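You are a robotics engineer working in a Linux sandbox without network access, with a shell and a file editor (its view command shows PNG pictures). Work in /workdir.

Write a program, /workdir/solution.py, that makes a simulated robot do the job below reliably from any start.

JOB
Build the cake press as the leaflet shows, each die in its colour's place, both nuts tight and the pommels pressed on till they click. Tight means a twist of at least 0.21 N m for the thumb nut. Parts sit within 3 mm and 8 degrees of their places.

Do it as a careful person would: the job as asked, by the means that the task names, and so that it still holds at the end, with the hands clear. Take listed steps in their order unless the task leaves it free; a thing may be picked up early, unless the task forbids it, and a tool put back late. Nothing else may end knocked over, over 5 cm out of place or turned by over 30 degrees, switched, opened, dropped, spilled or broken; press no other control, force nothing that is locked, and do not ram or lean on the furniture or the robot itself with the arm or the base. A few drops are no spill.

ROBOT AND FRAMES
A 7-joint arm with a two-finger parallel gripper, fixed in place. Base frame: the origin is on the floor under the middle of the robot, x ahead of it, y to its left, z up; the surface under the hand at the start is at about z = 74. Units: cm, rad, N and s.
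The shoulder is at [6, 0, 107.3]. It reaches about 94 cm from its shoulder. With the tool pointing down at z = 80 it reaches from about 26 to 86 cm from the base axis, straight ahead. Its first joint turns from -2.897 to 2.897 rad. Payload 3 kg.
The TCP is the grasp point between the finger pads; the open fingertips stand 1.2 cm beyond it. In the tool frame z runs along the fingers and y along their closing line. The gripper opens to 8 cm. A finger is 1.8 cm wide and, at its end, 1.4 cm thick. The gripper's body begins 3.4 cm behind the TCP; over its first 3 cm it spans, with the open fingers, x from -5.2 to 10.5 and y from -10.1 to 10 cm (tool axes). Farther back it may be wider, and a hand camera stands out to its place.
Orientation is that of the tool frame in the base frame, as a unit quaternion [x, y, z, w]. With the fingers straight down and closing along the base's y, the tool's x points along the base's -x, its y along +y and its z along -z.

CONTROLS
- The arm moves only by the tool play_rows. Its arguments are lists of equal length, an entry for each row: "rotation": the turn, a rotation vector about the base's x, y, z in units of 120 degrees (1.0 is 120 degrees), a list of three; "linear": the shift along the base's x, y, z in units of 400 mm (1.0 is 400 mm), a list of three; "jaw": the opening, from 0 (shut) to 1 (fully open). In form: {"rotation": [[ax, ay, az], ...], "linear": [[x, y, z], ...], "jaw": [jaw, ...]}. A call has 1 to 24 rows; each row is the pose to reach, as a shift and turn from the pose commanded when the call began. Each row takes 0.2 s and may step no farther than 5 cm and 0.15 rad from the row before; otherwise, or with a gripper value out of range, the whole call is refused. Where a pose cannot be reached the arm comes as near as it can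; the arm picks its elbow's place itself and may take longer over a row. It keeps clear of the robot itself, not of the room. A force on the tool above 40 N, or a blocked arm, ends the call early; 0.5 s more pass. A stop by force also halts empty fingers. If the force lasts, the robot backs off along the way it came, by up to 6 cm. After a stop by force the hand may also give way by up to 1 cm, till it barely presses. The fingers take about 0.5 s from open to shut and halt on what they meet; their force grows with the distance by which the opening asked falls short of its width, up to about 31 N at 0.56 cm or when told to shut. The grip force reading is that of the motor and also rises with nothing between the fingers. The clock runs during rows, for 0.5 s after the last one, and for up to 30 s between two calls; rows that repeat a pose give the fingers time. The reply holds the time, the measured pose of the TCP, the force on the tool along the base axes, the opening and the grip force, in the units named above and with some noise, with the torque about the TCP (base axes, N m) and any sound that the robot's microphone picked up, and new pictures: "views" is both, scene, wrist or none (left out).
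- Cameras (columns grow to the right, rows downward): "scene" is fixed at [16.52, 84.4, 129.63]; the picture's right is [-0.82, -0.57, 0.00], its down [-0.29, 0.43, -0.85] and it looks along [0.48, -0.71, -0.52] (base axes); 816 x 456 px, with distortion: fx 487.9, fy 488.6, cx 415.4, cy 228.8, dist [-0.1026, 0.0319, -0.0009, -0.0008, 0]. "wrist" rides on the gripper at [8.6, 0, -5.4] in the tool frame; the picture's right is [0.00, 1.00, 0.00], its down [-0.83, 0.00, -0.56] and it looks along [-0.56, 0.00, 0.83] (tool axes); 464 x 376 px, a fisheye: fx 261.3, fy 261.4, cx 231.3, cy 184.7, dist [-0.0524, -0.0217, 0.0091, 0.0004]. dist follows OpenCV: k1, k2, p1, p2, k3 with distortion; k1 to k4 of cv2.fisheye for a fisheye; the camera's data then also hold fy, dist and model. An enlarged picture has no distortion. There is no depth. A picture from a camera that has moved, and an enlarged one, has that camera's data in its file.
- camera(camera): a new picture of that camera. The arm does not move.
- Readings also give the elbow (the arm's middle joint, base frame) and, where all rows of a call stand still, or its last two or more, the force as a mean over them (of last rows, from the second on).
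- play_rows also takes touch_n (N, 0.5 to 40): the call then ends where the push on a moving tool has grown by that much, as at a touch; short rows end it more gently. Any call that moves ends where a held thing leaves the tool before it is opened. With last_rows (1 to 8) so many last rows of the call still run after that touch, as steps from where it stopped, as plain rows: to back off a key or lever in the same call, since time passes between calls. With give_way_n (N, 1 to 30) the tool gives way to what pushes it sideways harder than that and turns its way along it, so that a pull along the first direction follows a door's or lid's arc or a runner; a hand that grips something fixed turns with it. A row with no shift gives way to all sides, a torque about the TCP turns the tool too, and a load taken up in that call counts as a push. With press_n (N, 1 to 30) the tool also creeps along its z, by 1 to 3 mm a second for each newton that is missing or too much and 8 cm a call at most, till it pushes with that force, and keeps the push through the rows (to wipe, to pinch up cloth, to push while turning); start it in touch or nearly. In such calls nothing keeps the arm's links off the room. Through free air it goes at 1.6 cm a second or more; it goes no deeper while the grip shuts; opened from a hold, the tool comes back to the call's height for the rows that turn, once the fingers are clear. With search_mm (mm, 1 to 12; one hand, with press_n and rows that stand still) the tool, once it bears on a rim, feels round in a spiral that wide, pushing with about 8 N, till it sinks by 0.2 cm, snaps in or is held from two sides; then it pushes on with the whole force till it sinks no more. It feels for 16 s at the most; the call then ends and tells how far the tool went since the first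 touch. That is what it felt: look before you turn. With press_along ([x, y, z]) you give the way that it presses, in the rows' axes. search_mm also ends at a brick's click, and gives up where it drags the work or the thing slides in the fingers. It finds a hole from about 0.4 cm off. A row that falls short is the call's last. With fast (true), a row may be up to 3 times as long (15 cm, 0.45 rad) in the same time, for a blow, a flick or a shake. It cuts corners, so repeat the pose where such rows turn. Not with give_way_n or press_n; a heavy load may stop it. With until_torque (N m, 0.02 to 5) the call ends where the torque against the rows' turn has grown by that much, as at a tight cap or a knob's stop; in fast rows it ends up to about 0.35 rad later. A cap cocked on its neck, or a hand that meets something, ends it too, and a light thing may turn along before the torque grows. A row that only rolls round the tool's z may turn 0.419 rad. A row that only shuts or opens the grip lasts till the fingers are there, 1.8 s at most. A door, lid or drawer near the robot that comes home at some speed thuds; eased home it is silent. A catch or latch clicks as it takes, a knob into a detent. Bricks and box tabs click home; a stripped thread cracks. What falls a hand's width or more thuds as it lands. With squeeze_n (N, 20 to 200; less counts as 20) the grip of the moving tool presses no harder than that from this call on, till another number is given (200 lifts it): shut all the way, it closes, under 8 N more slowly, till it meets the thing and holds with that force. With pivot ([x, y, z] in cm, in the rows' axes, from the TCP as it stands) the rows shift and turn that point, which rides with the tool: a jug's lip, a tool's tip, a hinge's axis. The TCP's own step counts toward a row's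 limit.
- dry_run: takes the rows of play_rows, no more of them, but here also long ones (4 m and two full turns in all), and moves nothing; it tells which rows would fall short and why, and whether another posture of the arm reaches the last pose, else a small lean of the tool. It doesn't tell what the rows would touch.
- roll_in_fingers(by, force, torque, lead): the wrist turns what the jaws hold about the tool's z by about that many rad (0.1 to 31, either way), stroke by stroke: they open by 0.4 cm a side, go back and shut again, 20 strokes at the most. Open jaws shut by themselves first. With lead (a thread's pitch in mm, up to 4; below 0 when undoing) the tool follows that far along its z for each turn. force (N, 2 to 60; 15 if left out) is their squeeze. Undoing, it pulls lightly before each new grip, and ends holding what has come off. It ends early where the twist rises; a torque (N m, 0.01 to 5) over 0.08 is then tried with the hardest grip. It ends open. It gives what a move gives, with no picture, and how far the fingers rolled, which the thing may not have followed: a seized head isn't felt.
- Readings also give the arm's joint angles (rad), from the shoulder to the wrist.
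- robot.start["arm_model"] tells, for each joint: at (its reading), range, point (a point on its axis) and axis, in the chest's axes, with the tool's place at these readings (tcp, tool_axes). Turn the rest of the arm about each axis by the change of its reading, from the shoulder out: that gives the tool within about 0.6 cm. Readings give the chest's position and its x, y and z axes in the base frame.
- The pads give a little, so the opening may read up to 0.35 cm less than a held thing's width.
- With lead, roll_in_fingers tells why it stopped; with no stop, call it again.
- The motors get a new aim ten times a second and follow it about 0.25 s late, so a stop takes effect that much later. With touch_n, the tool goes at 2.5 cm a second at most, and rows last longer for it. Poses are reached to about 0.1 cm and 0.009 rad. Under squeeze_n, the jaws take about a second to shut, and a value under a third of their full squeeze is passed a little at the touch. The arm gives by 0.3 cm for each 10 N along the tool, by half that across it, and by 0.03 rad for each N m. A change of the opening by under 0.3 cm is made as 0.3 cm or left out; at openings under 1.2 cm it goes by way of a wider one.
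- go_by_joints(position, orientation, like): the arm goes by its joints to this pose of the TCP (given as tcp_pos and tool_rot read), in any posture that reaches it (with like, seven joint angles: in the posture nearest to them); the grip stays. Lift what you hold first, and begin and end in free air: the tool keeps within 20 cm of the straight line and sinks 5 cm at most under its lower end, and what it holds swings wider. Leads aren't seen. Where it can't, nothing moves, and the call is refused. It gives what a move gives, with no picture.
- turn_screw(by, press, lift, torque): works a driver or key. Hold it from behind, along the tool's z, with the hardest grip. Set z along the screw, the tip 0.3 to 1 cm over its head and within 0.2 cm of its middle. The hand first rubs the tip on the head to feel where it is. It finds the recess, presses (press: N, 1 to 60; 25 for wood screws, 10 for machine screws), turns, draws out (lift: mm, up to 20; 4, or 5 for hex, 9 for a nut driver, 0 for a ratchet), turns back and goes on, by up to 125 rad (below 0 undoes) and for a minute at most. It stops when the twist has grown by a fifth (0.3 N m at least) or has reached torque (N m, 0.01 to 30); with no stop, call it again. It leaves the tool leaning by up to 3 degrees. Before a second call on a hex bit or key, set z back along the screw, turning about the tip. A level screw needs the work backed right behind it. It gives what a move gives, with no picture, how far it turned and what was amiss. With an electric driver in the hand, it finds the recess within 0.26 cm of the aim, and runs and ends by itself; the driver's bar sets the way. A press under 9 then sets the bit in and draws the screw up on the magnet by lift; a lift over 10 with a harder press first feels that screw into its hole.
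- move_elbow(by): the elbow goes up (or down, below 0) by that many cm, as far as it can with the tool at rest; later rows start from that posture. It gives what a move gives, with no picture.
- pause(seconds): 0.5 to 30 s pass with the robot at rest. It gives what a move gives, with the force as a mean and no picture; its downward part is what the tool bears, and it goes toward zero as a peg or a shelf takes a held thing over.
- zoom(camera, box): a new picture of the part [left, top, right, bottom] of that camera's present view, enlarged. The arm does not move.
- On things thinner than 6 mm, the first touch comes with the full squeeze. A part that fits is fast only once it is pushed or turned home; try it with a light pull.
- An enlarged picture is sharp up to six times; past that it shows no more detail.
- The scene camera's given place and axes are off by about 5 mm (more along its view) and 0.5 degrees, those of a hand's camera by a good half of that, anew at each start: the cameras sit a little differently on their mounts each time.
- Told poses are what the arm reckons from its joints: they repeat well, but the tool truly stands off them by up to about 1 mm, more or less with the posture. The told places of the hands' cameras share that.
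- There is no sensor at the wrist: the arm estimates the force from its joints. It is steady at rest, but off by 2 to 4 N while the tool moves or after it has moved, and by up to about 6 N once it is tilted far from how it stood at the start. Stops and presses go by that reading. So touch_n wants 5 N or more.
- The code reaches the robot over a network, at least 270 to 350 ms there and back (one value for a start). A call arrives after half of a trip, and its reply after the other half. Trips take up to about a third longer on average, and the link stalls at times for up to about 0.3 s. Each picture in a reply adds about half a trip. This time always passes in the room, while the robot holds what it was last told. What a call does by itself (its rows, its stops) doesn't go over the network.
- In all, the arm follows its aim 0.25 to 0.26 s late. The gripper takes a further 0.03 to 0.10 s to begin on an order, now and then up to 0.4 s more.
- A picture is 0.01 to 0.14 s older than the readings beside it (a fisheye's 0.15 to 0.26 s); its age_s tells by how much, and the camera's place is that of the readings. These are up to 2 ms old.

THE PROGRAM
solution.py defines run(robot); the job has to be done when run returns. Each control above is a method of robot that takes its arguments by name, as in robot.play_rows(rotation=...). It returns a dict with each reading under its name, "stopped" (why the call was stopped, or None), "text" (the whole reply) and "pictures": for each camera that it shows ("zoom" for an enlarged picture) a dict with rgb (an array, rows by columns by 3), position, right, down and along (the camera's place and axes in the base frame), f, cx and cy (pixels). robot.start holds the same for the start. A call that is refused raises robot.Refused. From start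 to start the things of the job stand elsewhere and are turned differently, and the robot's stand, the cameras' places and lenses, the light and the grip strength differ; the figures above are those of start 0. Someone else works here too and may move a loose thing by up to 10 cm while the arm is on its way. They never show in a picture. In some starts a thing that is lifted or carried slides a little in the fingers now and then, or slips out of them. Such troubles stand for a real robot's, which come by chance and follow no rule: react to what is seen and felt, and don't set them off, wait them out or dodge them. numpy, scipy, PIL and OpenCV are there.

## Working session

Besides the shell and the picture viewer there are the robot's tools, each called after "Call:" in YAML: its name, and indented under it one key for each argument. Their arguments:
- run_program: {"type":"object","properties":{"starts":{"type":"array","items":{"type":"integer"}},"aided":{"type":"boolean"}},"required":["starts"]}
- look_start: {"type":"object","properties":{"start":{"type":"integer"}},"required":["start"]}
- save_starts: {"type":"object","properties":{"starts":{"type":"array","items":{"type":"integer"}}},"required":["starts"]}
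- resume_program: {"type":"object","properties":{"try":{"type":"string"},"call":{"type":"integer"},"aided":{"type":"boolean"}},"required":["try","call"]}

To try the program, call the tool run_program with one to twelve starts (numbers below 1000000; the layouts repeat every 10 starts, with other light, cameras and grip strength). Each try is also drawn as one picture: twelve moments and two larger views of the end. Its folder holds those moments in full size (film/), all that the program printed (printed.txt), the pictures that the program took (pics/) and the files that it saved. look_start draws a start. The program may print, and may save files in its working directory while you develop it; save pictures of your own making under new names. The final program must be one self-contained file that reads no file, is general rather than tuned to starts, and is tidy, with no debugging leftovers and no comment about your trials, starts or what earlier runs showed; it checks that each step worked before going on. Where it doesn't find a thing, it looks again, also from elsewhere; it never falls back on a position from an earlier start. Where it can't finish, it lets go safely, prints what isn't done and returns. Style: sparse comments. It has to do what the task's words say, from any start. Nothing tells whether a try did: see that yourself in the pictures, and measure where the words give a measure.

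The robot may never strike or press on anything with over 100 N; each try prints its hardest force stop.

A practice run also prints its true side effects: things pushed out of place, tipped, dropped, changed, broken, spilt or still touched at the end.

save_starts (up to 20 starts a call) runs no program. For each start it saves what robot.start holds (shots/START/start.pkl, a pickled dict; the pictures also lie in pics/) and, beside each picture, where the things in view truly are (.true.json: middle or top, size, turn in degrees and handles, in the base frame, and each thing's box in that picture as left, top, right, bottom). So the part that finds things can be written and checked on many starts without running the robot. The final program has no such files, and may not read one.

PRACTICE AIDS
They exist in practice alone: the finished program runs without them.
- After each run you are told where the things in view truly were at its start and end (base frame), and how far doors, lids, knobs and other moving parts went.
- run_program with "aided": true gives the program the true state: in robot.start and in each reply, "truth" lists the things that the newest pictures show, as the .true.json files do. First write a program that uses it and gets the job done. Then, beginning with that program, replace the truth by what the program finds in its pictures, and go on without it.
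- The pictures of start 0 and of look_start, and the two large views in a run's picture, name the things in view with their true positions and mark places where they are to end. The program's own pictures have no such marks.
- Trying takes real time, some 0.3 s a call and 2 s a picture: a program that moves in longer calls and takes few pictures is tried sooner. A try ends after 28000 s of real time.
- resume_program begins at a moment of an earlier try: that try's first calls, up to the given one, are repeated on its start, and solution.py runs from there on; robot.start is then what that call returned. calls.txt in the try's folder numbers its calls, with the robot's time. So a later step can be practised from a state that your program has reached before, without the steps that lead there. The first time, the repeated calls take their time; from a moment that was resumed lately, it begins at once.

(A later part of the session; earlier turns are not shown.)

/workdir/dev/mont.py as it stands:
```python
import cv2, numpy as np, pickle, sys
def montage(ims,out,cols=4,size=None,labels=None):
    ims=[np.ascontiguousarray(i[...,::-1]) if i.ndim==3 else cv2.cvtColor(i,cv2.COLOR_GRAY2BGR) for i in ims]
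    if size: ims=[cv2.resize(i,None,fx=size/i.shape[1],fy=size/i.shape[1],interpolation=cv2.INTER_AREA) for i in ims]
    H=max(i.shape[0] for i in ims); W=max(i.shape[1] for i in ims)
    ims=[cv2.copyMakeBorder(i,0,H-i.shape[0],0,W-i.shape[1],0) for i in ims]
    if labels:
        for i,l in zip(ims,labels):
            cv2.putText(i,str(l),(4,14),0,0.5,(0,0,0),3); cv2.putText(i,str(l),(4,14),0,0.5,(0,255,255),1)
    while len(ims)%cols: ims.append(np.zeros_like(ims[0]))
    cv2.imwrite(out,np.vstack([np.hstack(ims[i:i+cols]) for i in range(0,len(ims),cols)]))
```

Call:
run_program:
  starts: [0,1,2,3,4,5,6,7,8,9]
  aided: true

```text
start 0: the program ran to its end; ended at 32 s after 19 calls; force stops 0; side effects: none; picture: runs/005_start0/film.png
truly, at the start (base frame, cm): press base middle [59.4, 6.5, 79.1], turned -95.0 degrees; bed plate middle [73.3, 0.0, 75.6], turned -87.0 degrees; guide bar middle [48.0, 5.5, 74.5], turned 83.0 degrees; yellow pattern die middle [39.5, 42.6, 74.8], turned 155.0 degrees; forming tube middle [52.6, 36.4, 75.7], turned -101.0 degrees; plunger middle [65.3, -23.6, 78.6], turned 165.0 degrees; guide bush middle [55.3, -27.7, 74.9], turned -119.0 degrees; red pattern die middle [79.7, 43.9, 74.8], turned 19.0 degrees; forming tube middle [63.1, 30.4, 75.7], turned 12.0 degrees; plunger middle [59.8, -15.5, 78.6], turned 20.0 degrees; guide bush middle [80.3, -11.4, 74.9], turned -107.0 degrees; green pattern die middle [33.5, 16.7, 74.8], turned -57.0 degrees; forming tube middle [62.4, 39.7, 75.7], turned 26.0 degrees; plunger middle [48.2, -33.8, 78.6], turned 166.0 degrees; guide bush middle [50.7, -16.1, 74.9], turned -150.0 degrees; black pommel middle [76.6, -25.6, 75.4], turned -15.0 degrees
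truly, at the end (base frame, cm): press base middle [59.4, 6.5, 79.1], turned -95.0 degrees; bed plate middle [73.3, 0.0, 75.6], turned -87.0 degrees; guide bar middle [48.0, 5.5, 74.5], turned 83.0 degrees; yellow pattern die middle [39.5, 42.6, 74.8], turned 155.0 degrees; forming tube middle [52.6, 36.4, 75.7], turned -101.0 degrees; plunger middle [65.3, -23.6, 78.6], turned 165.0 degrees; guide bush middle [55.3, -27.7, 74.9], turned -119.0 degrees; red pattern die middle [79.7, 43.9, 74.8], turned 19.0 degrees; forming tube middle [63.1, 30.4, 75.7], turned 12.0 degrees; plunger middle [59.8, -15.5, 78.6], turned 20.0 degrees; guide bush middle [80.3, -11.4, 74.9], turned -107.0 degrees; green pattern die middle [33.5, 16.7, 74.8], turned -57.0 degrees; forming tube middle [62.4, 39.7, 75.7], turned 26.0 degrees; plunger middle [48.2, -33.8, 78.6], turned 166.0 degrees; guide bush middle [50.7, -16.1, 74.9], turned -150.0 degrees; black pommel middle [76.6, -25.6, 75.4], turned -15.0 degrees

start 1: the program ran to its end; ended at 34 s after 19 calls; force stops 0; side effects: none; picture: runs/005_start1/film.png
truly, at the start (base frame, cm): press base middle [63.5, -7.5, 79.1], turned -89.0 degrees; bed plate middle [74.5, -5.5, 75.6], turned -86.0 degrees; guide bar middle [46.9, -5.1, 74.5], turned 71.0 degrees; yellow pattern die middle [76.9, 34.3, 74.8], turned 44.0 degrees; forming tube middle [71.8, 20.6, 75.7], turned -16.0 degrees; plunger middle [53.0, -26.2, 78.6], turned 8.0 degrees; guide bush middle [40.2, -23.6, 74.9], turned 70.0 degrees; red pattern die middle [35.0, 8.6, 74.8], turned 151.0 degrees; forming tube middle [83.1, 24.2, 75.7], turned -32.0 degrees; plunger middle [64.8, -36.8, 78.6], turned -84.0 degrees; guide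 bush middle [59.3, -39.0, 74.9], turned 175.0 degrees; green pattern die middle [47.5, 29.3, 74.8], turned 143.0 degrees; forming tube middle [56.2, 17.4, 75.7], turned 160.0 degrees; plunger middle [73.5, -26.5, 78.6], turned -158.0 degrees; guide bush middle [54.2, -49.3, 74.9], turned -26.0 degrees; black pommel middle [67.1, -30.2, 75.4], turned -97.0 degrees
truly, at the end (base frame, cm): press base middle [63.5, -7.5, 79.1], turned -89.0 degrees; bed plate middle [74.5, -5.5, 75.6], turned -86.0 degrees; guide bar middle [46.9, -5.1, 74.5], turned 71.0 degrees; yellow pattern die middle [76.9, 34.3, 74.8], turned 44.0 degrees; forming tube middle [71.8, 20.6, 75.7], turned -16.0 degrees; plunger middle [53.0, -26.2, 78.6], turned 8.0 degrees; guide bush middle [40.2, -23.6, 74.9], turned 70.0 degrees; red pattern die middle [35.0, 8.6, 74.8], turned 151.0 degrees; forming tube middle [83.1, 24.2, 75.7], turned -32.0 degrees; plunger middle [64.8, -36.8, 78.6], turned -84.0 degrees; guide bush middle [59.3, -39.0, 74.9], turned 175.0 degrees; green pattern die middle [47.5, 29.3, 74.8], turned 143.0 degrees; forming tube middle [56.2, 17.4, 75.7], turned 160.0 degrees; plunger middle [73.5, -26.5, 78.6], turned -158.0 degrees; guide bush middle [54.2, -49.3, 74.9], turned -26.0 degrees; black pommel middle [67.1, -30.2, 75.4], turned -97.0 degrees

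start 2: the program ran to its end; ended at 35 s after 19 calls; force stops 0; side effects: none; picture: runs/005_start2/film.png
truly, at the start (base frame, cm): press base middle [62.3, 9.5, 79.1], turned -93.0 degrees; bed plate middle [75.8, 6.9, 75.6], turned -94.0 degrees; guide bar middle [42.9, 2.5, 74.5], turned -138.0 degrees; yellow pattern die middle [56.1, 30.7, 74.8], turned -41.0 degrees; forming tube middle [54.2, 39.5, 75.7], turned -90.0 degrees; plunger middle [61.4, -34.0, 78.6], turned 150.0 degrees; guide bush middle [70.1, -37.0, 74.9], turned 102.0 degrees; red pattern die middle [76.1, 47.3, 74.8], turned 78.0 degrees; forming tube middle [68.0, 32.8, 75.7], turned 164.0 degrees; plunger middle [53.8, -19.2, 78.6], turned 85.0 degrees; guide bush middle [63.4, -15.0, 74.9], turned -100.0 degrees; green pattern die middle [58.7, 49.5, 74.8], turned -158.0 degrees; forming tube middle [49.4, 22.9, 75.7], turned 179.0 degrees; plunger middle [77.0, -34.1, 78.6], turned 77.0 degrees; guide bush middle [42.0, -13.8, 74.9], turned 94.0 degrees; black pommel middle [38.1, -21.3, 75.4], turned -25.0 degrees
truly, at the end (base frame, cm): press base middle [62.3, 9.5, 79.1], turned -93.0 degrees; bed plate middle [75.8, 6.9, 75.6], turned -94.0 degrees; guide bar middle [42.9, 2.5, 74.5], turned -138.0 degrees; yellow pattern die middle [56.1, 30.7, 74.8], turned -41.0 degrees; forming tube middle [54.2, 39.5, 75.7], turned -90.0 degrees; plunger middle [61.4, -34.0, 78.6], turned 150.0 degrees; guide bush middle [70.1, -37.0, 74.9], turned 102.0 degrees; red pattern die middle [76.1, 47.3, 74.8], turned 78.0 degrees; forming tube middle [68.0, 32.8, 75.7], turned 164.0 degrees; plunger middle [53.8, -19.2, 78.6], turned 85.0 degrees; guide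 bush middle [63.4, -15.0, 74.9], turned -100.0 degrees; green pattern die middle [58.7, 49.5, 74.8], turned -158.0 degrees; forming tube middle [49.4, 22.9, 75.7], turned 179.0 degrees; plunger middle [77.0, -34.1, 78.6], turned 77.0 degrees; guide bush middle [42.0, -13.8, 74.9], turned 94.0 degrees; black pommel middle [38.1, -21.3, 75.4], turned -25.0 degrees

start 3: the program ran to its end; ended at 33 s after 19 calls; force stops 0; side effects: none; picture: runs/005_start3/film.png
truly, at the start (base frame, cm): press base middle [55.9, 7.7, 79.1], turned 13.0 degrees; bed plate middle [81.3, 5.5, 75.6], turned -96.0 degrees; guide bar middle [52.0, -21.5, 74.5], turned -174.0 degrees; yellow pattern die middle [62.8, 33.9, 74.8], turned -13.0 degrees; forming tube middle [62.6, 22.6, 75.7], turned 51.0 degrees; plunger middle [87.0, -16.9, 78.6], turned -44.0 degrees; guide bush middle [70.6, -5.4, 74.9], turned 130.0 degrees; red pattern die middle [77.7, 34.2, 74.8], turned 121.0 degrees; forming tube middle [51.1, 30.3, 75.7], turned -109.0 degrees; plunger middle [91.0, -25.9, 78.6], turned 8.0 degrees; guide bush middle [72.5, -24.5, 74.9], turned -38.0 degrees; green pattern die middle [70.7, 23.3, 74.8], turned 90.0 degrees; forming tube middle [70.8, 43.4, 75.7], turned -155.0 degrees; plunger middle [78.1, -17.5, 78.6], turned -109.0 degrees; guide bush middle [71.3, -40.9, 74.9], turned 127.0 degrees; black pommel middle [59.2, -11.3, 75.4], turned -13.0 degrees
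truly, at the end (base frame, cm): press base middle [55.9, 7.7, 79.1], turned 13.0 degrees; bed plate middle [81.3, 5.5, 75.6], turned -96.0 degrees; guide bar middle [52.0, -21.5, 74.5], turned -174.0 degrees; yellow pattern die middle [62.8, 33.9, 74.8], turned -13.0 degrees; forming tube middle [62.6, 22.6, 75.7], turned 51.0 degrees; plunger middle [87.0, -16.9, 78.6], turned -44.0 degrees; guide bush middle [70.6, -5.4, 74.9], turned 130.0 degrees; red pattern die middle [77.7, 34.2, 74.8], turned 121.0 degrees; forming tube middle [51.1, 30.3, 75.7], turned -109.0 degrees; plunger middle [91.0, -25.9, 78.6], turned 8.0 degrees; guide bush middle [72.5, -24.5, 74.9], turned -38.0 degrees; green pattern die middle [70.7, 23.3, 74.8], turned 90.0 degrees; forming tube middle [70.8, 43.4, 75.7], turned -155.0 degrees; plunger middle [78.1, -17.5, 78.6], turned -109.0 degrees; guide bush middle [71.3, -40.9, 74.9], turned 127.0 degrees; black pommel middle [59.2, -11.3, 75.4], turned -13.0 degrees

start 4: the program ran to its end; ended at 35 s after 19 calls; force stops 0; side effects: none; picture: runs/005_start4/film.png
truly, at the start (base frame, cm): press base middle [67.8, 2.5, 79.1], turned -88.0 degrees; bed plate middle [81.1, 8.1, 75.6], turned -89.0 degrees; guide bar middle [48.0, 21.0, 74.5], turned -142.0 degrees; yellow pattern die middle [73.7, 30.7, 74.8], turned -90.0 degrees; forming tube middle [64.5, 40.5, 75.7], turned 56.0 degrees; plunger middle [71.4, -27.3, 78.6], turned -112.0 degrees; guide bush middle [71.0, -17.7, 74.9], turned 159.0 degrees; red pattern die middle [68.6, 47.5, 74.8], turned -89.0 degrees; forming tube middle [52.3, 39.2, 75.7], turned -7.0 degrees; plunger middle [61.5, -28.1, 78.6], turned -146.0 degrees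; guide bush middle [59.7, -9.1, 74.9], turned -173.0 degrees; green pattern die middle [88.1, 32.4, 74.8], turned 72.0 degrees; forming tube middle [65.3, 24.0, 75.7], turned -80.0 degrees; plunger middle [60.1, -19.9, 78.6], turned 15.0 degrees; guide bush middle [77.4, -14.3, 74.9], turned -166.0 degrees; black pommel middle [84.4, -16.4, 75.4], turned 105.0 degrees
truly, at the end (base frame, cm): press base middle [67.8, 2.5, 79.1], turned -88.0 degrees; bed plate middle [81.1, 8.1, 75.6], turned -89.0 degrees; guide bar middle [48.0, 21.0, 74.5], turned -142.0 degrees; yellow pattern die middle [73.7, 30.7, 74.8], turned -90.0 degrees; forming tube middle [64.5, 40.5, 75.7], turned 56.0 degrees; plunger middle [71.4, -27.3, 78.6], turned -112.0 degrees; guide bush middle [71.0, -17.7, 74.9], turned 159.0 degrees; red pattern die middle [68.6, 47.5, 74.8], turned -89.0 degrees; forming tube middle [52.3, 39.2, 75.7], turned -7.0 degrees; plunger middle [61.5, -28.1, 78.6], turned -146.0 degrees; guide bush middle [59.7, -9.1, 74.9], turned -173.0 degrees; green pattern die middle [88.1, 32.4, 74.8], turned 72.0 degrees; forming tube middle [65.3, 24.0, 75.7], turned -80.0 degrees; plunger middle [60.1, -19.9, 78.6], turned 15.0 degrees; guide bush middle [77.4, -14.3, 74.9], turned -166.0 degrees; black pommel middle [84.4, -16.4, 75.4], turned 105.0 degrees

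start 5: the program ran to its end; ended at 33 s after 19 calls; force stops 0; side effects: none; picture: runs/005_start5/film.png
truly, at the start (base frame, cm): press base middle [63.3, 3.6, 79.1], turned -91.0 degrees; bed plate middle [73.9, 5.8, 75.6], turned -91.0 degrees; guide bar middle [52.8, 6.1, 74.5], turned -86.0 degrees; yellow pattern die middle [72.0, 34.9, 74.8], turned 21.0 degrees; forming tube middle [44.7, 46.3, 75.7], turned -168.0 degrees; plunger middle [47.2, -37.3, 78.6], turned 90.0 degrees; guide bush middle [55.0, -21.7, 74.9], turned -98.0 degrees; red pattern die middle [52.3, 37.0, 74.8], turned -11.0 degrees; forming tube middle [59.0, 27.0, 75.7], turned 84.0 degrees; plunger middle [52.9, -14.5, 78.6], turned -171.0 degrees; guide bush middle [62.3, -20.4, 74.9], turned -127.0 degrees; green pattern die middle [67.8, 44.2, 74.8], turned -127.0 degrees; forming tube middle [73.5, 26.1, 75.7], turned 7.0 degrees; plunger middle [68.6, -19.4, 78.6], turned 94.0 degrees; guide bush middle [64.9, -43.6, 74.9], turned -86.0 degrees; black pommel middle [48.5, -31.0, 75.4], turned 66.0 degrees
truly, at the end (base frame, cm): press base middle [63.3, 3.6, 79.1], turned -91.0 degrees; bed plate middle [73.9, 5.8, 75.6], turned -91.0 degrees; guide bar middle [52.8, 6.1, 74.5], turned -86.0 degrees; yellow pattern die middle [72.0, 34.9, 74.8], turned 21.0 degrees; forming tube middle [44.7, 46.3, 75.7], turned -168.0 degrees; plunger middle [47.2, -37.3, 78.6], turned 90.0 degrees; guide bush middle [55.0, -21.7, 74.9], turned -98.0 degrees; red pattern die middle [52.3, 37.0, 74.8], turned -11.0 degrees; forming tube middle [59.0, 27.0, 75.7], turned 84.0 degrees; plunger middle [52.9, -14.5, 78.6], turned -171.0 degrees; guide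 bush middle [62.3, -20.4, 74.9], turned -127.0 degrees; green pattern die middle [67.8, 44.2, 74.8], turned -127.0 degrees; forming tube middle [73.5, 26.1, 75.7], turned 7.0 degrees; plunger middle [68.6, -19.4, 78.6], turned 94.0 degrees; guide bush middle [64.9, -43.6, 74.9], turned -86.0 degrees; black pommel middle [48.5, -31.0, 75.4], turned 66.0 degrees

start 6: the program ran to its end; ended at 34 s after 19 calls; force stops 0; side effects: none; picture: runs/005_start6/film.png
truly, at the start (base frame, cm): press base middle [40.9, -48.0, 79.1], turned -135.0 degrees; bed plate middle [48.2, -55.2, 75.6], turned -138.0 degrees; guide bar middle [33.0, -39.4, 74.5], turned -133.0 degrees; yellow pattern die middle [52.3, -26.9, 74.8], turned -169.0 degrees; forming tube middle [81.5, -43.7, 75.7], turned 123.0 degrees; plunger middle [27.3, -71.2, 78.6], turned -147.0 degrees; guide bush middle [16.2, -67.3, 74.9], turned -177.0 degrees; red pattern die middle [33.7, -26.5, 74.8], turned -122.0 degrees; forming tube middle [56.2, -15.4, 75.7], turned -168.0 degrees; plunger middle [16.4, -77.1, 78.6], turned -128.0 degrees; guide bush middle [12.8, -34.8, 74.9], turned -151.0 degrees; green pattern die middle [67.3, -38.0, 74.8], turned 83.0 degrees; forming tube middle [35.5, -16.1, 75.7], turned 150.0 degrees; plunger middle [22.6, -64.2, 78.6], turned -167.0 degrees; guide bush middle [11.1, -54.2, 74.9], turned 155.0 degrees; black pommel middle [30.8, -84.4, 75.4], turned 32.0 degrees
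truly, at the end (base frame, cm): press base middle [40.9, -48.0, 79.1], turned -135.0 degrees; bed plate middle [48.2, -55.2, 75.6], turned -138.0 degrees; guide bar middle [33.0, -39.4, 74.5], turned -133.0 degrees; yellow pattern die middle [52.3, -26.9, 74.8], turned -169.0 degrees; forming tube middle [81.5, -43.7, 75.7], turned 123.0 degrees; plunger middle [27.3, -71.2, 78.6], turned -147.0 degrees; guide bush middle [16.2, -67.3, 74.9], turned -177.0 degrees; red pattern die middle [33.7, -26.5, 74.8], turned -122.0 degrees; forming tube middle [56.2, -15.4, 75.7], turned -168.0 degrees; plunger middle [16.4, -77.1, 78.6], turned -128.0 degrees; guide bush middle [12.8, -34.8, 74.9], turned -151.0 degrees; green pattern die middle [67.3, -38.0, 74.8], turned 83.0 degrees; forming tube middle [35.5, -16.1, 75.7], turned 150.0 degrees; plunger middle [22.6, -64.2, 78.6], turned -167.0 degrees; guide bush middle [11.1, -54.2, 74.9], turned 155.0 degrees; black pommel middle [30.8, -84.4, 75.4], turned 32.0 degrees

start 7: the program ran to its end; ended at 33 s after 19 calls; force stops 0; side effects: none; picture: runs/005_start7/film.png
truly, at the start (base frame, cm): press base middle [67.3, 9.3, 79.1], turned -88.0 degrees; bed plate middle [79.4, 17.3, 75.6], turned -96.0 degrees; guide bar middle [50.3, 7.6, 74.5], turned 121.0 degrees; yellow pattern die middle [51.9, 44.8, 74.8], turned -170.0 degrees; forming tube middle [48.5, 27.7, 75.7], turned -87.0 degrees; plunger middle [55.4, -14.2, 78.6], turned 4.0 degrees; guide bush middle [62.2, -11.9, 74.9], turned -176.0 degrees; red pattern die middle [78.4, 39.3, 74.8], turned -163.0 degrees; forming tube middle [41.5, 43.5, 75.7], turned 143.0 degrees; plunger middle [77.2, -10.9, 78.6],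 turned 44.0 degrees; guide bush middle [48.2, -21.7, 74.9], turned -54.0 degrees; green pattern die middle [59.9, 54.3, 74.8], turned 174.0 degrees; forming tube middle [69.7, 37.4, 75.7], turned 176.0 degrees; plunger middle [70.2, -20.8, 78.6], turned -102.0 degrees; guide bush middle [57.8, -24.2, 74.9], turned 68.0 degrees; black pommel middle [71.9, -28.6, 75.4], turned -39.0 degrees
truly, at the end (base frame, cm): press base middle [67.3, 9.3, 79.1], turned -88.0 degrees; bed plate middle [79.4, 17.3, 75.6], turned -96.0 degrees; guide bar middle [50.3, 7.6, 74.5], turned 121.0 degrees; yellow pattern die middle [51.9, 44.8, 74.8], turned -170.0 degrees; forming tube middle [48.5, 27.7, 75.7], turned -87.0 degrees; plunger middle [55.4, -14.2, 78.6], turned 4.0 degrees; guide bush middle [62.2, -11.9, 74.9], turned -176.0 degrees; red pattern die middle [78.4, 39.3, 74.8], turned -163.0 degrees; forming tube middle [41.5, 43.5, 75.7], turned 143.0 degrees; plunger middle [77.2, -10.9, 78.6], turned 44.0 degrees; guide bush middle [48.2, -21.7, 74.9], turned -54.0 degrees; green pattern die middle [59.9, 54.3, 74.8], turned 174.0 degrees; forming tube middle [69.7, 37.4, 75.7], turned 176.0 degrees; plunger middle [70.2, -20.8, 78.6], turned -102.0 degrees; guide bush middle [57.8, -24.2, 74.9], turned 68.0 degrees; black pommel middle [71.9, -28.6, 75.4], turned -39.0 degrees

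start 8: the program ran to its end; ended at 32 s after 19 calls; force stops 0; side effects: none; picture: runs/005_start8/film.png
truly, at the start (base frame, cm): press base middle [62.7, 12.2, 79.1], turned -89.0 degrees; bed plate middle [77.5, 11.2, 75.6], turned -99.0 degrees; guide bar middle [53.5, 10.0, 74.5], turned -90.0 degrees; yellow pattern die middle [44.6, 0.3, 74.8], turned -146.0 degrees; forming tube middle [44.0, 49.3, 75.7], turned 75.0 degrees; plunger middle [74.0, -14.6, 78.6], turned 90.0 degrees; guide bush middle [80.2, -9.8, 74.9], turned 115.0 degrees; red pattern die middle [59.4, 52.7, 74.8], turned 127.0 degrees; forming tube middle [81.5, 37.4, 75.7], turned 29.0 degrees; plunger middle [46.4, -9.9, 78.6], turned 70.0 degrees; guide bush middle [75.6, -32.2, 74.9], turned -138.0 degrees; green pattern die middle [43.2, 34.6, 74.8], turned 77.0 degrees; forming tube middle [67.4, 43.5, 75.7], turned 43.0 degrees; plunger middle [65.4, -17.5, 78.6], turned -111.0 degrees; guide bush middle [67.8, -27.0, 74.9], turned 142.0 degrees; black pommel middle [41.7, -19.8, 75.4], turned 156.0 degrees
truly, at the end (base frame, cm): press base middle [62.7, 12.2, 79.1], turned -89.0 degrees; bed plate middle [77.5, 11.2, 75.6], turned -99.0 degrees; guide bar middle [53.5, 10.0, 74.5], turned -90.0 degrees; yellow pattern die middle [44.6, 0.3, 74.8], turned -146.0 degrees; forming tube middle [44.0, 49.3, 75.7], turned 75.0 degrees; plunger middle [74.0, -14.6, 78.6], turned 90.0 degrees; guide bush middle [80.2, -9.8, 74.9], turned 115.0 degrees; red pattern die middle [59.4, 52.7, 74.8], turned 127.0 degrees; forming tube middle [81.5, 37.4, 75.7], turned 29.0 degrees; plunger middle [46.4, -9.9, 78.6], turned 70.0 degrees; guide bush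 middle [75.6, -32.2, 74.9], turned -138.0 degrees; green pattern die middle [43.2, 34.6, 74.8], turned 77.0 degrees; forming tube middle [67.4, 43.5, 75.7], turned 43.0 degrees; plunger middle [65.4, -17.5, 78.6], turned -111.0 degrees; guide bush middle [67.8, -27.0, 74.9], turned 142.0 degrees; black pommel middle [41.7, -19.8, 75.4], turned 156.0 degrees

start 9: the program ran to its end; ended at 31 s after 19 calls; force stops 0; side effects: none; picture: runs/005_start9/film.png
truly, at the start (base frame, cm): press base middle [62.9, 5.0, 79.1], turned -90.0 degrees; bed plate middle [72.9, 5.6, 75.6], turned -88.0 degrees; guide bar middle [53.7, 3.3, 74.5], turned -87.0 degrees; yellow pattern die middle [45.7, 41.0, 74.8], turned -109.0 degrees; forming tube middle [61.6, 28.3, 75.7], turned -167.0 degrees; plunger middle [58.8, -19.7, 78.6], turned -87.0 degrees; guide bush middle [59.8, -28.0, 74.9], turned -10.0 degrees; red pattern die middle [74.1, 30.0, 74.8], turned 76.0 degrees; forming tube middle [43.6, 17.9, 75.7], turned 114.0 degrees; plunger middle [34.0, -28.9, 78.6], turned 2.0 degrees; guide bush middle [90.7, -26.3, 74.9], turned -25.0 degrees; green pattern die middle [80.3, 11.7, 74.8], turned -2.0 degrees; forming tube middle [58.2, 42.2, 75.7], turned -110.0 degrees; plunger middle [46.7, -25.3, 78.6], turned 159.0 degrees; guide bush middle [46.4, -35.8, 74.9], turned 105.0 degrees; black pommel middle [52.2, -42.6, 75.4], turned 84.0 degrees
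truly, at the end (base frame, cm): press base middle [62.9, 5.0, 79.1], turned -90.0 degrees; bed plate middle [72.9, 5.6, 75.6], turned -88.0 degrees; guide bar middle [53.7, 3.3, 74.5], turned -87.0 degrees; yellow pattern die middle [45.7, 41.0, 74.8], turned -109.0 degrees; forming tube middle [61.6, 28.3, 75.7], turned -167.0 degrees; plunger middle [58.8, -19.7, 78.6], turned -87.0 degrees; guide bush middle [59.8, -28.0, 74.9], turned -10.0 degrees; red pattern die middle [74.1, 30.0, 74.8], turned 76.0 degrees; forming tube middle [43.6, 17.9, 75.7], turned 114.0 degrees; plunger middle [34.0, -28.9, 78.6], turned 2.0 degrees; guide bush middle [90.7, -26.3, 74.9], turned -25.0 degrees; green pattern die middle [80.3, 11.7, 74.8], turned -2.0 degrees; forming tube middle [58.2, 42.2, 75.7], turned -110.0 degrees; plunger middle [46.7, -25.3, 78.6], turned 159.0 degrees; guide bush middle [46.4, -35.8, 74.9], turned 105.0 degrees; black pommel middle [52.2, -42.6, 75.4], turned 84.0 degrees
```

```bash
cd /workdir/dev; ls ../runs; python3 -c "
from mont import *
import glob
fs=sorted(glob.glob('../runs/*/shots.pkl'))[-10:]
montage([pickle.load(open(f,'rb'))[-1]['rgb'] for f in fs],'/tmp/m0.png',4)
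S=pickle.load(open(fs[9],'rb'))
montage([s['rgb'] for s in S[:8]],'/tmp/m1.png',4,labels=['%d'%s['f'] for s in S])
"
```

```text
002_start3
003_start4
004_start0
005_start0
005_start1
005_start2
005_start3
005_start4
005_start5
005_start6
005_start7
005_start8
005_start9
```

View /tmp/m0.png

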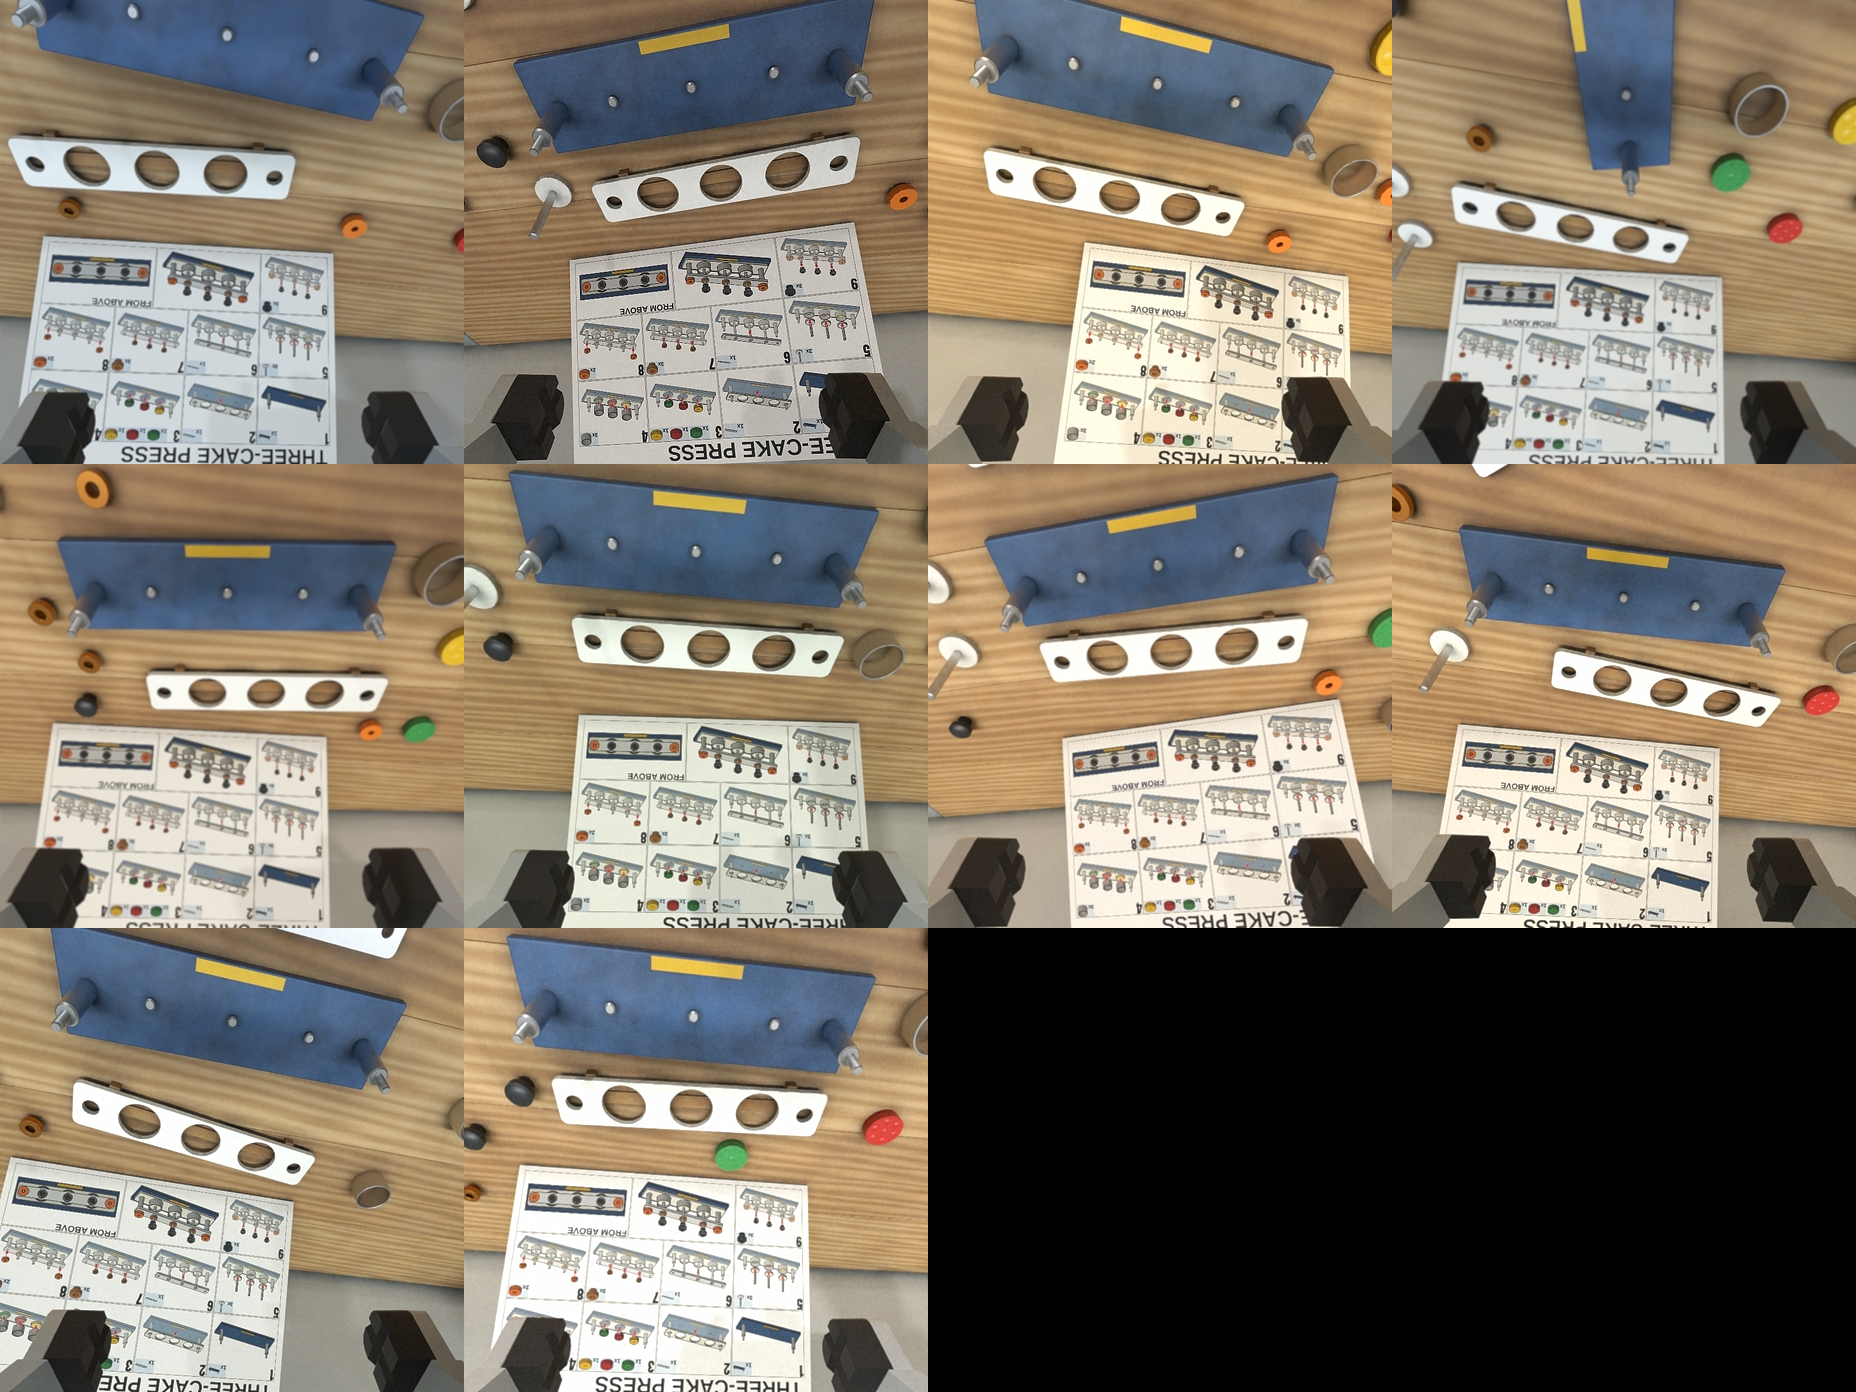

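View /tmp/m1.png

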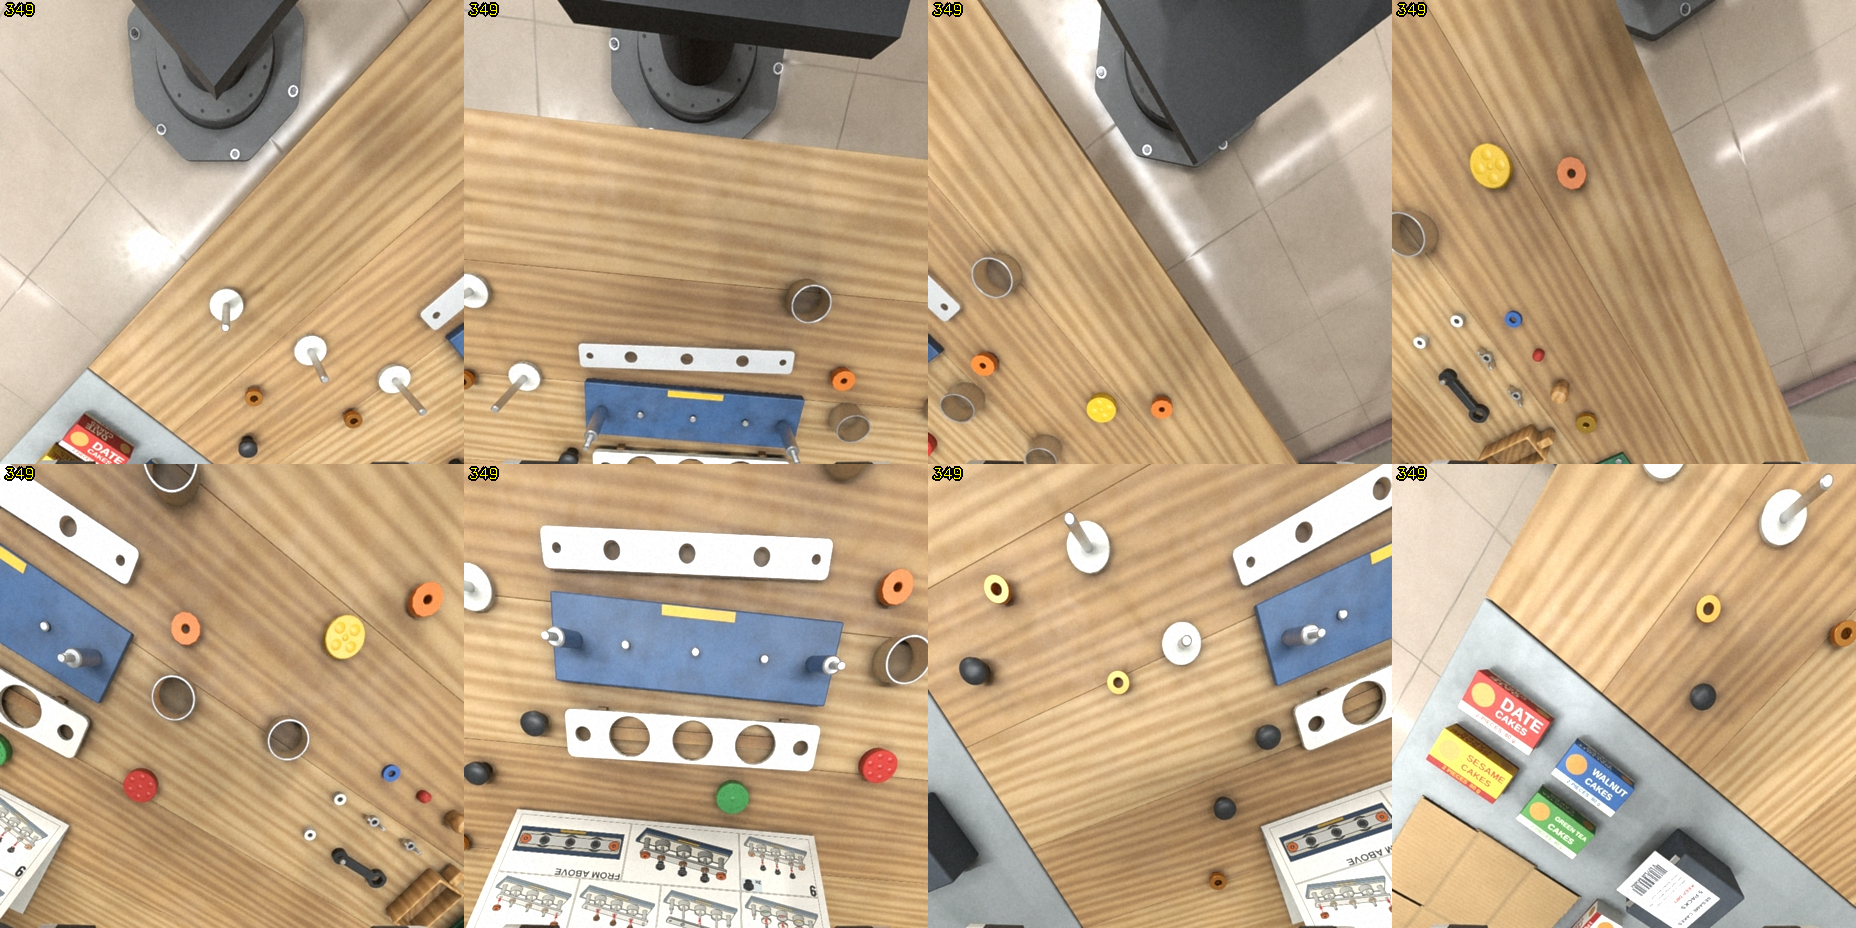

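```bash
cd /workdir/dev && cat > stats.py <<'E'
import pickle, numpy as np, cv2, json, glob
from mont import montage
def truth(s):
    th={}
    for c in ('scene','wrist'):
        for t in json.load(open(f'/workdir/shots/{s%10}/pics/000_{c}.true.json'))['things']: th[(t['name'],tuple(t['centre']))]=t
    return list(th.values())
def proj(s,P):
    A=np.array([s['right'],s['down'],s['along']]).T
    c=(P-s['position'])@A; return c[...,:2]/c[...,2:]*s['f']+[s['cx'],s['cy']]
if __name__=='__main__':
    import matplotlib
E
python3 -c "import matplotlib; print(matplotlib.__version__)"; sed -i '$d' stats.py; sed -i '$d' stats.py
cat > st1.py <<'E'
from stats import *
H={'yellow pattern die':(1.6,1.2),'red pattern die':(1.6,1.2),'green pattern die':(1.6,1.2),'forming tube':(3.4,2.35),'plunger':(0.9,1.5),'guide bush':(1.9,0.95),'black pommel':(2.4,0.9),'press base':(1.6,2.5),'guide bar':(1,1.3),'bed plate':(2,2.7)}
D={k:[] for k in H}; crops={k:[] for k in H}
for st in range(10):
    S=pickle.load(open(f'../runs/005_start{st}/shots.pkl','rb'))[:8]
    W=[]
    for s in S:
        im=cv2.GaussianBlur(s['rgb'].astype(np.float32),(0,0),0.7)+8
        L=np.log(im); F=np.dstack([L[...,0]-L[...,1],L[...,1]-L[...,2],L[...,1]])
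        m=(F[...,0]>0.1)&(F[...,0]<0.45)&(F[...,1]>0.2)&(F[...,1]<0.65)
        w=np.median(F[m],0); W.append(w)
        for t in truth(st):
            h,r=H[t['name']]; a=np.linspace(0,6.28,24)
            u=proj(s,np.c_[t['centre'][0]+r*np.cos(a),t['centre'][1]+r*np.sin(a),74+h+0*a])
            if u.min()>12 and u.max()<452:
                D[t['name']].append(np.median(F[u[:,1].round().astype(int),u[:,0].round().astype(int)],0)-w)
    print(st,np.round(np.mean(W,0),2),np.round(np.std(W,0),2),np.round(F[m].std(0),3))
for k,v in D.items(): print(k,len(v),np.round(np.percentile(v,[0,5,50,95,100],axis=0).T,2).tolist())
# mosaic
def mosaic(st):
    S=pickle.load(open(f'../runs/005_start{st}/shots.pkl','rb'))[:8]
    X,Y=np.meshgrid(np.arange(110,0,-.2),np.arange(90,-95,-.2),indexing='ij'); P=np.dstack([X,Y,0*X+74.])
    out=np.zeros(X.shape+(3,),np.uint8); best=np.full(X.shape,1e9)
    for s in S:
        u=proj(s,P).astype(np.float32); ok=(u.min(2)>0)&(u.max(2)<463)&((P-s['position'])@s['along']>0)
        d=np.linalg.norm(P-s['position'],axis=2); m=ok&(d<best); best[m]=d[m]
        out[m]=cv2.remap(s['rgb'],u[...,0],u[...,1],1)[m]
    return out
montage([mosaic(k) for k in (0,3,4,6)],'/tmp/m0.png',2)
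E
python3 st1.py
```

```text
0 [0.14 0.24 4.96] [0.   0.   0.05] [0.03  0.045 0.135]
1 [0.21 0.28 4.83] [0.   0.01 0.05] [0.031 0.036 0.154]
2 [0.22 0.37 5.03] [0.   0.01 0.01] [0.025 0.039 0.155]
3 [0.16 0.27 5.  ] [0.   0.01 0.03] [0.027 0.038 0.148]
4 [0.21 0.31 4.99] [0.   0.01 0.05] [0.027 0.033 0.15 ]
5 [0.17 0.32 4.86] [0.   0.01 0.03] [0.029 0.034 0.15 ]
6 [0.22 0.32 5.04] [0.   0.01 0.06] [0.024 0.035 0.157]
7 [0.22 0.33 5.  ] [0.   0.01 0.04] [0.03  0.039 0.168]
8 [0.16 0.28 4.99] [0.   0.01 0.07] [0.027 0.041 0.133]
9 [0.19 0.29 5.15] [0.   0.01 0.06] [0.028 0.041 0.15 ]
yellow pattern die 25 [[-0.09, -0.07, -0.03, -0.01, -0.01], [0.29, 0.37, 0.71, 0.85, 0.89], [0.16, 0.19, 0.32, 0.36, 0.37]]
red pattern die 16 [[0.38, 0.4, 0.79, 0.85, 0.85], [-0.28, -0.28, -0.2, -0.18, -0.17], [-0.77, -0.77, -0.69, -0.25, -0.07]]
green pattern die 18 [[-0.89, -0.87, -0.81, -0.58, -0.56], [-0.01, 0.01, 0.21, 0.26, 0.27], [-0.04, -0.02, 0.09, 0.17, 0.22]]
forming tube 60 [[-0.14, -0.13, -0.04, 0.01, 0.02], [-0.27, -0.21, -0.08, -0.0, 0.02], [-0.5, -0.43, -0.17, -0.0, 0.16]]
plunger 79 [[-0.21, -0.2, -0.19, -0.18, -0.15], [-0.31, -0.29, -0.26, -0.23, -0.21], [0.17, 0.22, 0.46, 0.53, 0.56]]
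guide bush 72 [[-0.13, -0.06, 0.17, 0.22, 0.25], [-0.13, 0.05, 0.34, 0.43, 0.46], [-1.19, -0.56, -0.25, 0.27, 0.52]]
black pommel 18 [[-0.22, -0.22, -0.2, -0.14, -0.13], [-0.31, -0.31, -0.29, -0.23, -0.21], [-1.02, -1.01, -0.75, -0.49, -0.41]]
press base 18 [[-0.5, -0.5, -0.38, -0.35, -0.35], [-0.6, -0.6, -0.51, -0.48, -0.47], [-0.31, -0.31, -0.11, -0.07, -0.05]]
guide bar 19 [[-0.22, -0.21, -0.2, -0.17, -0.16], [-0.32, -0.31, -0.29, -0.27, -0.27], [0.32, 0.32, 0.42, 0.65, 0.72]]
bed plate 10 [[-0.19, -0.19, -0.17, -0.11, -0.11], [-0.27, -0.26, -0.22, -0.16, -0.14], [-0.08, 0.0, 0.34, 0.48, 0.49]]Traceback (most recent call last):
  File "<string>", line 1, in <module>
    import matplotlib; print(matplotlib.__version__)
    ^^^^^^^^^^^^^^^^^
ModuleNotFoundError: No module named 'matplotlib'
```

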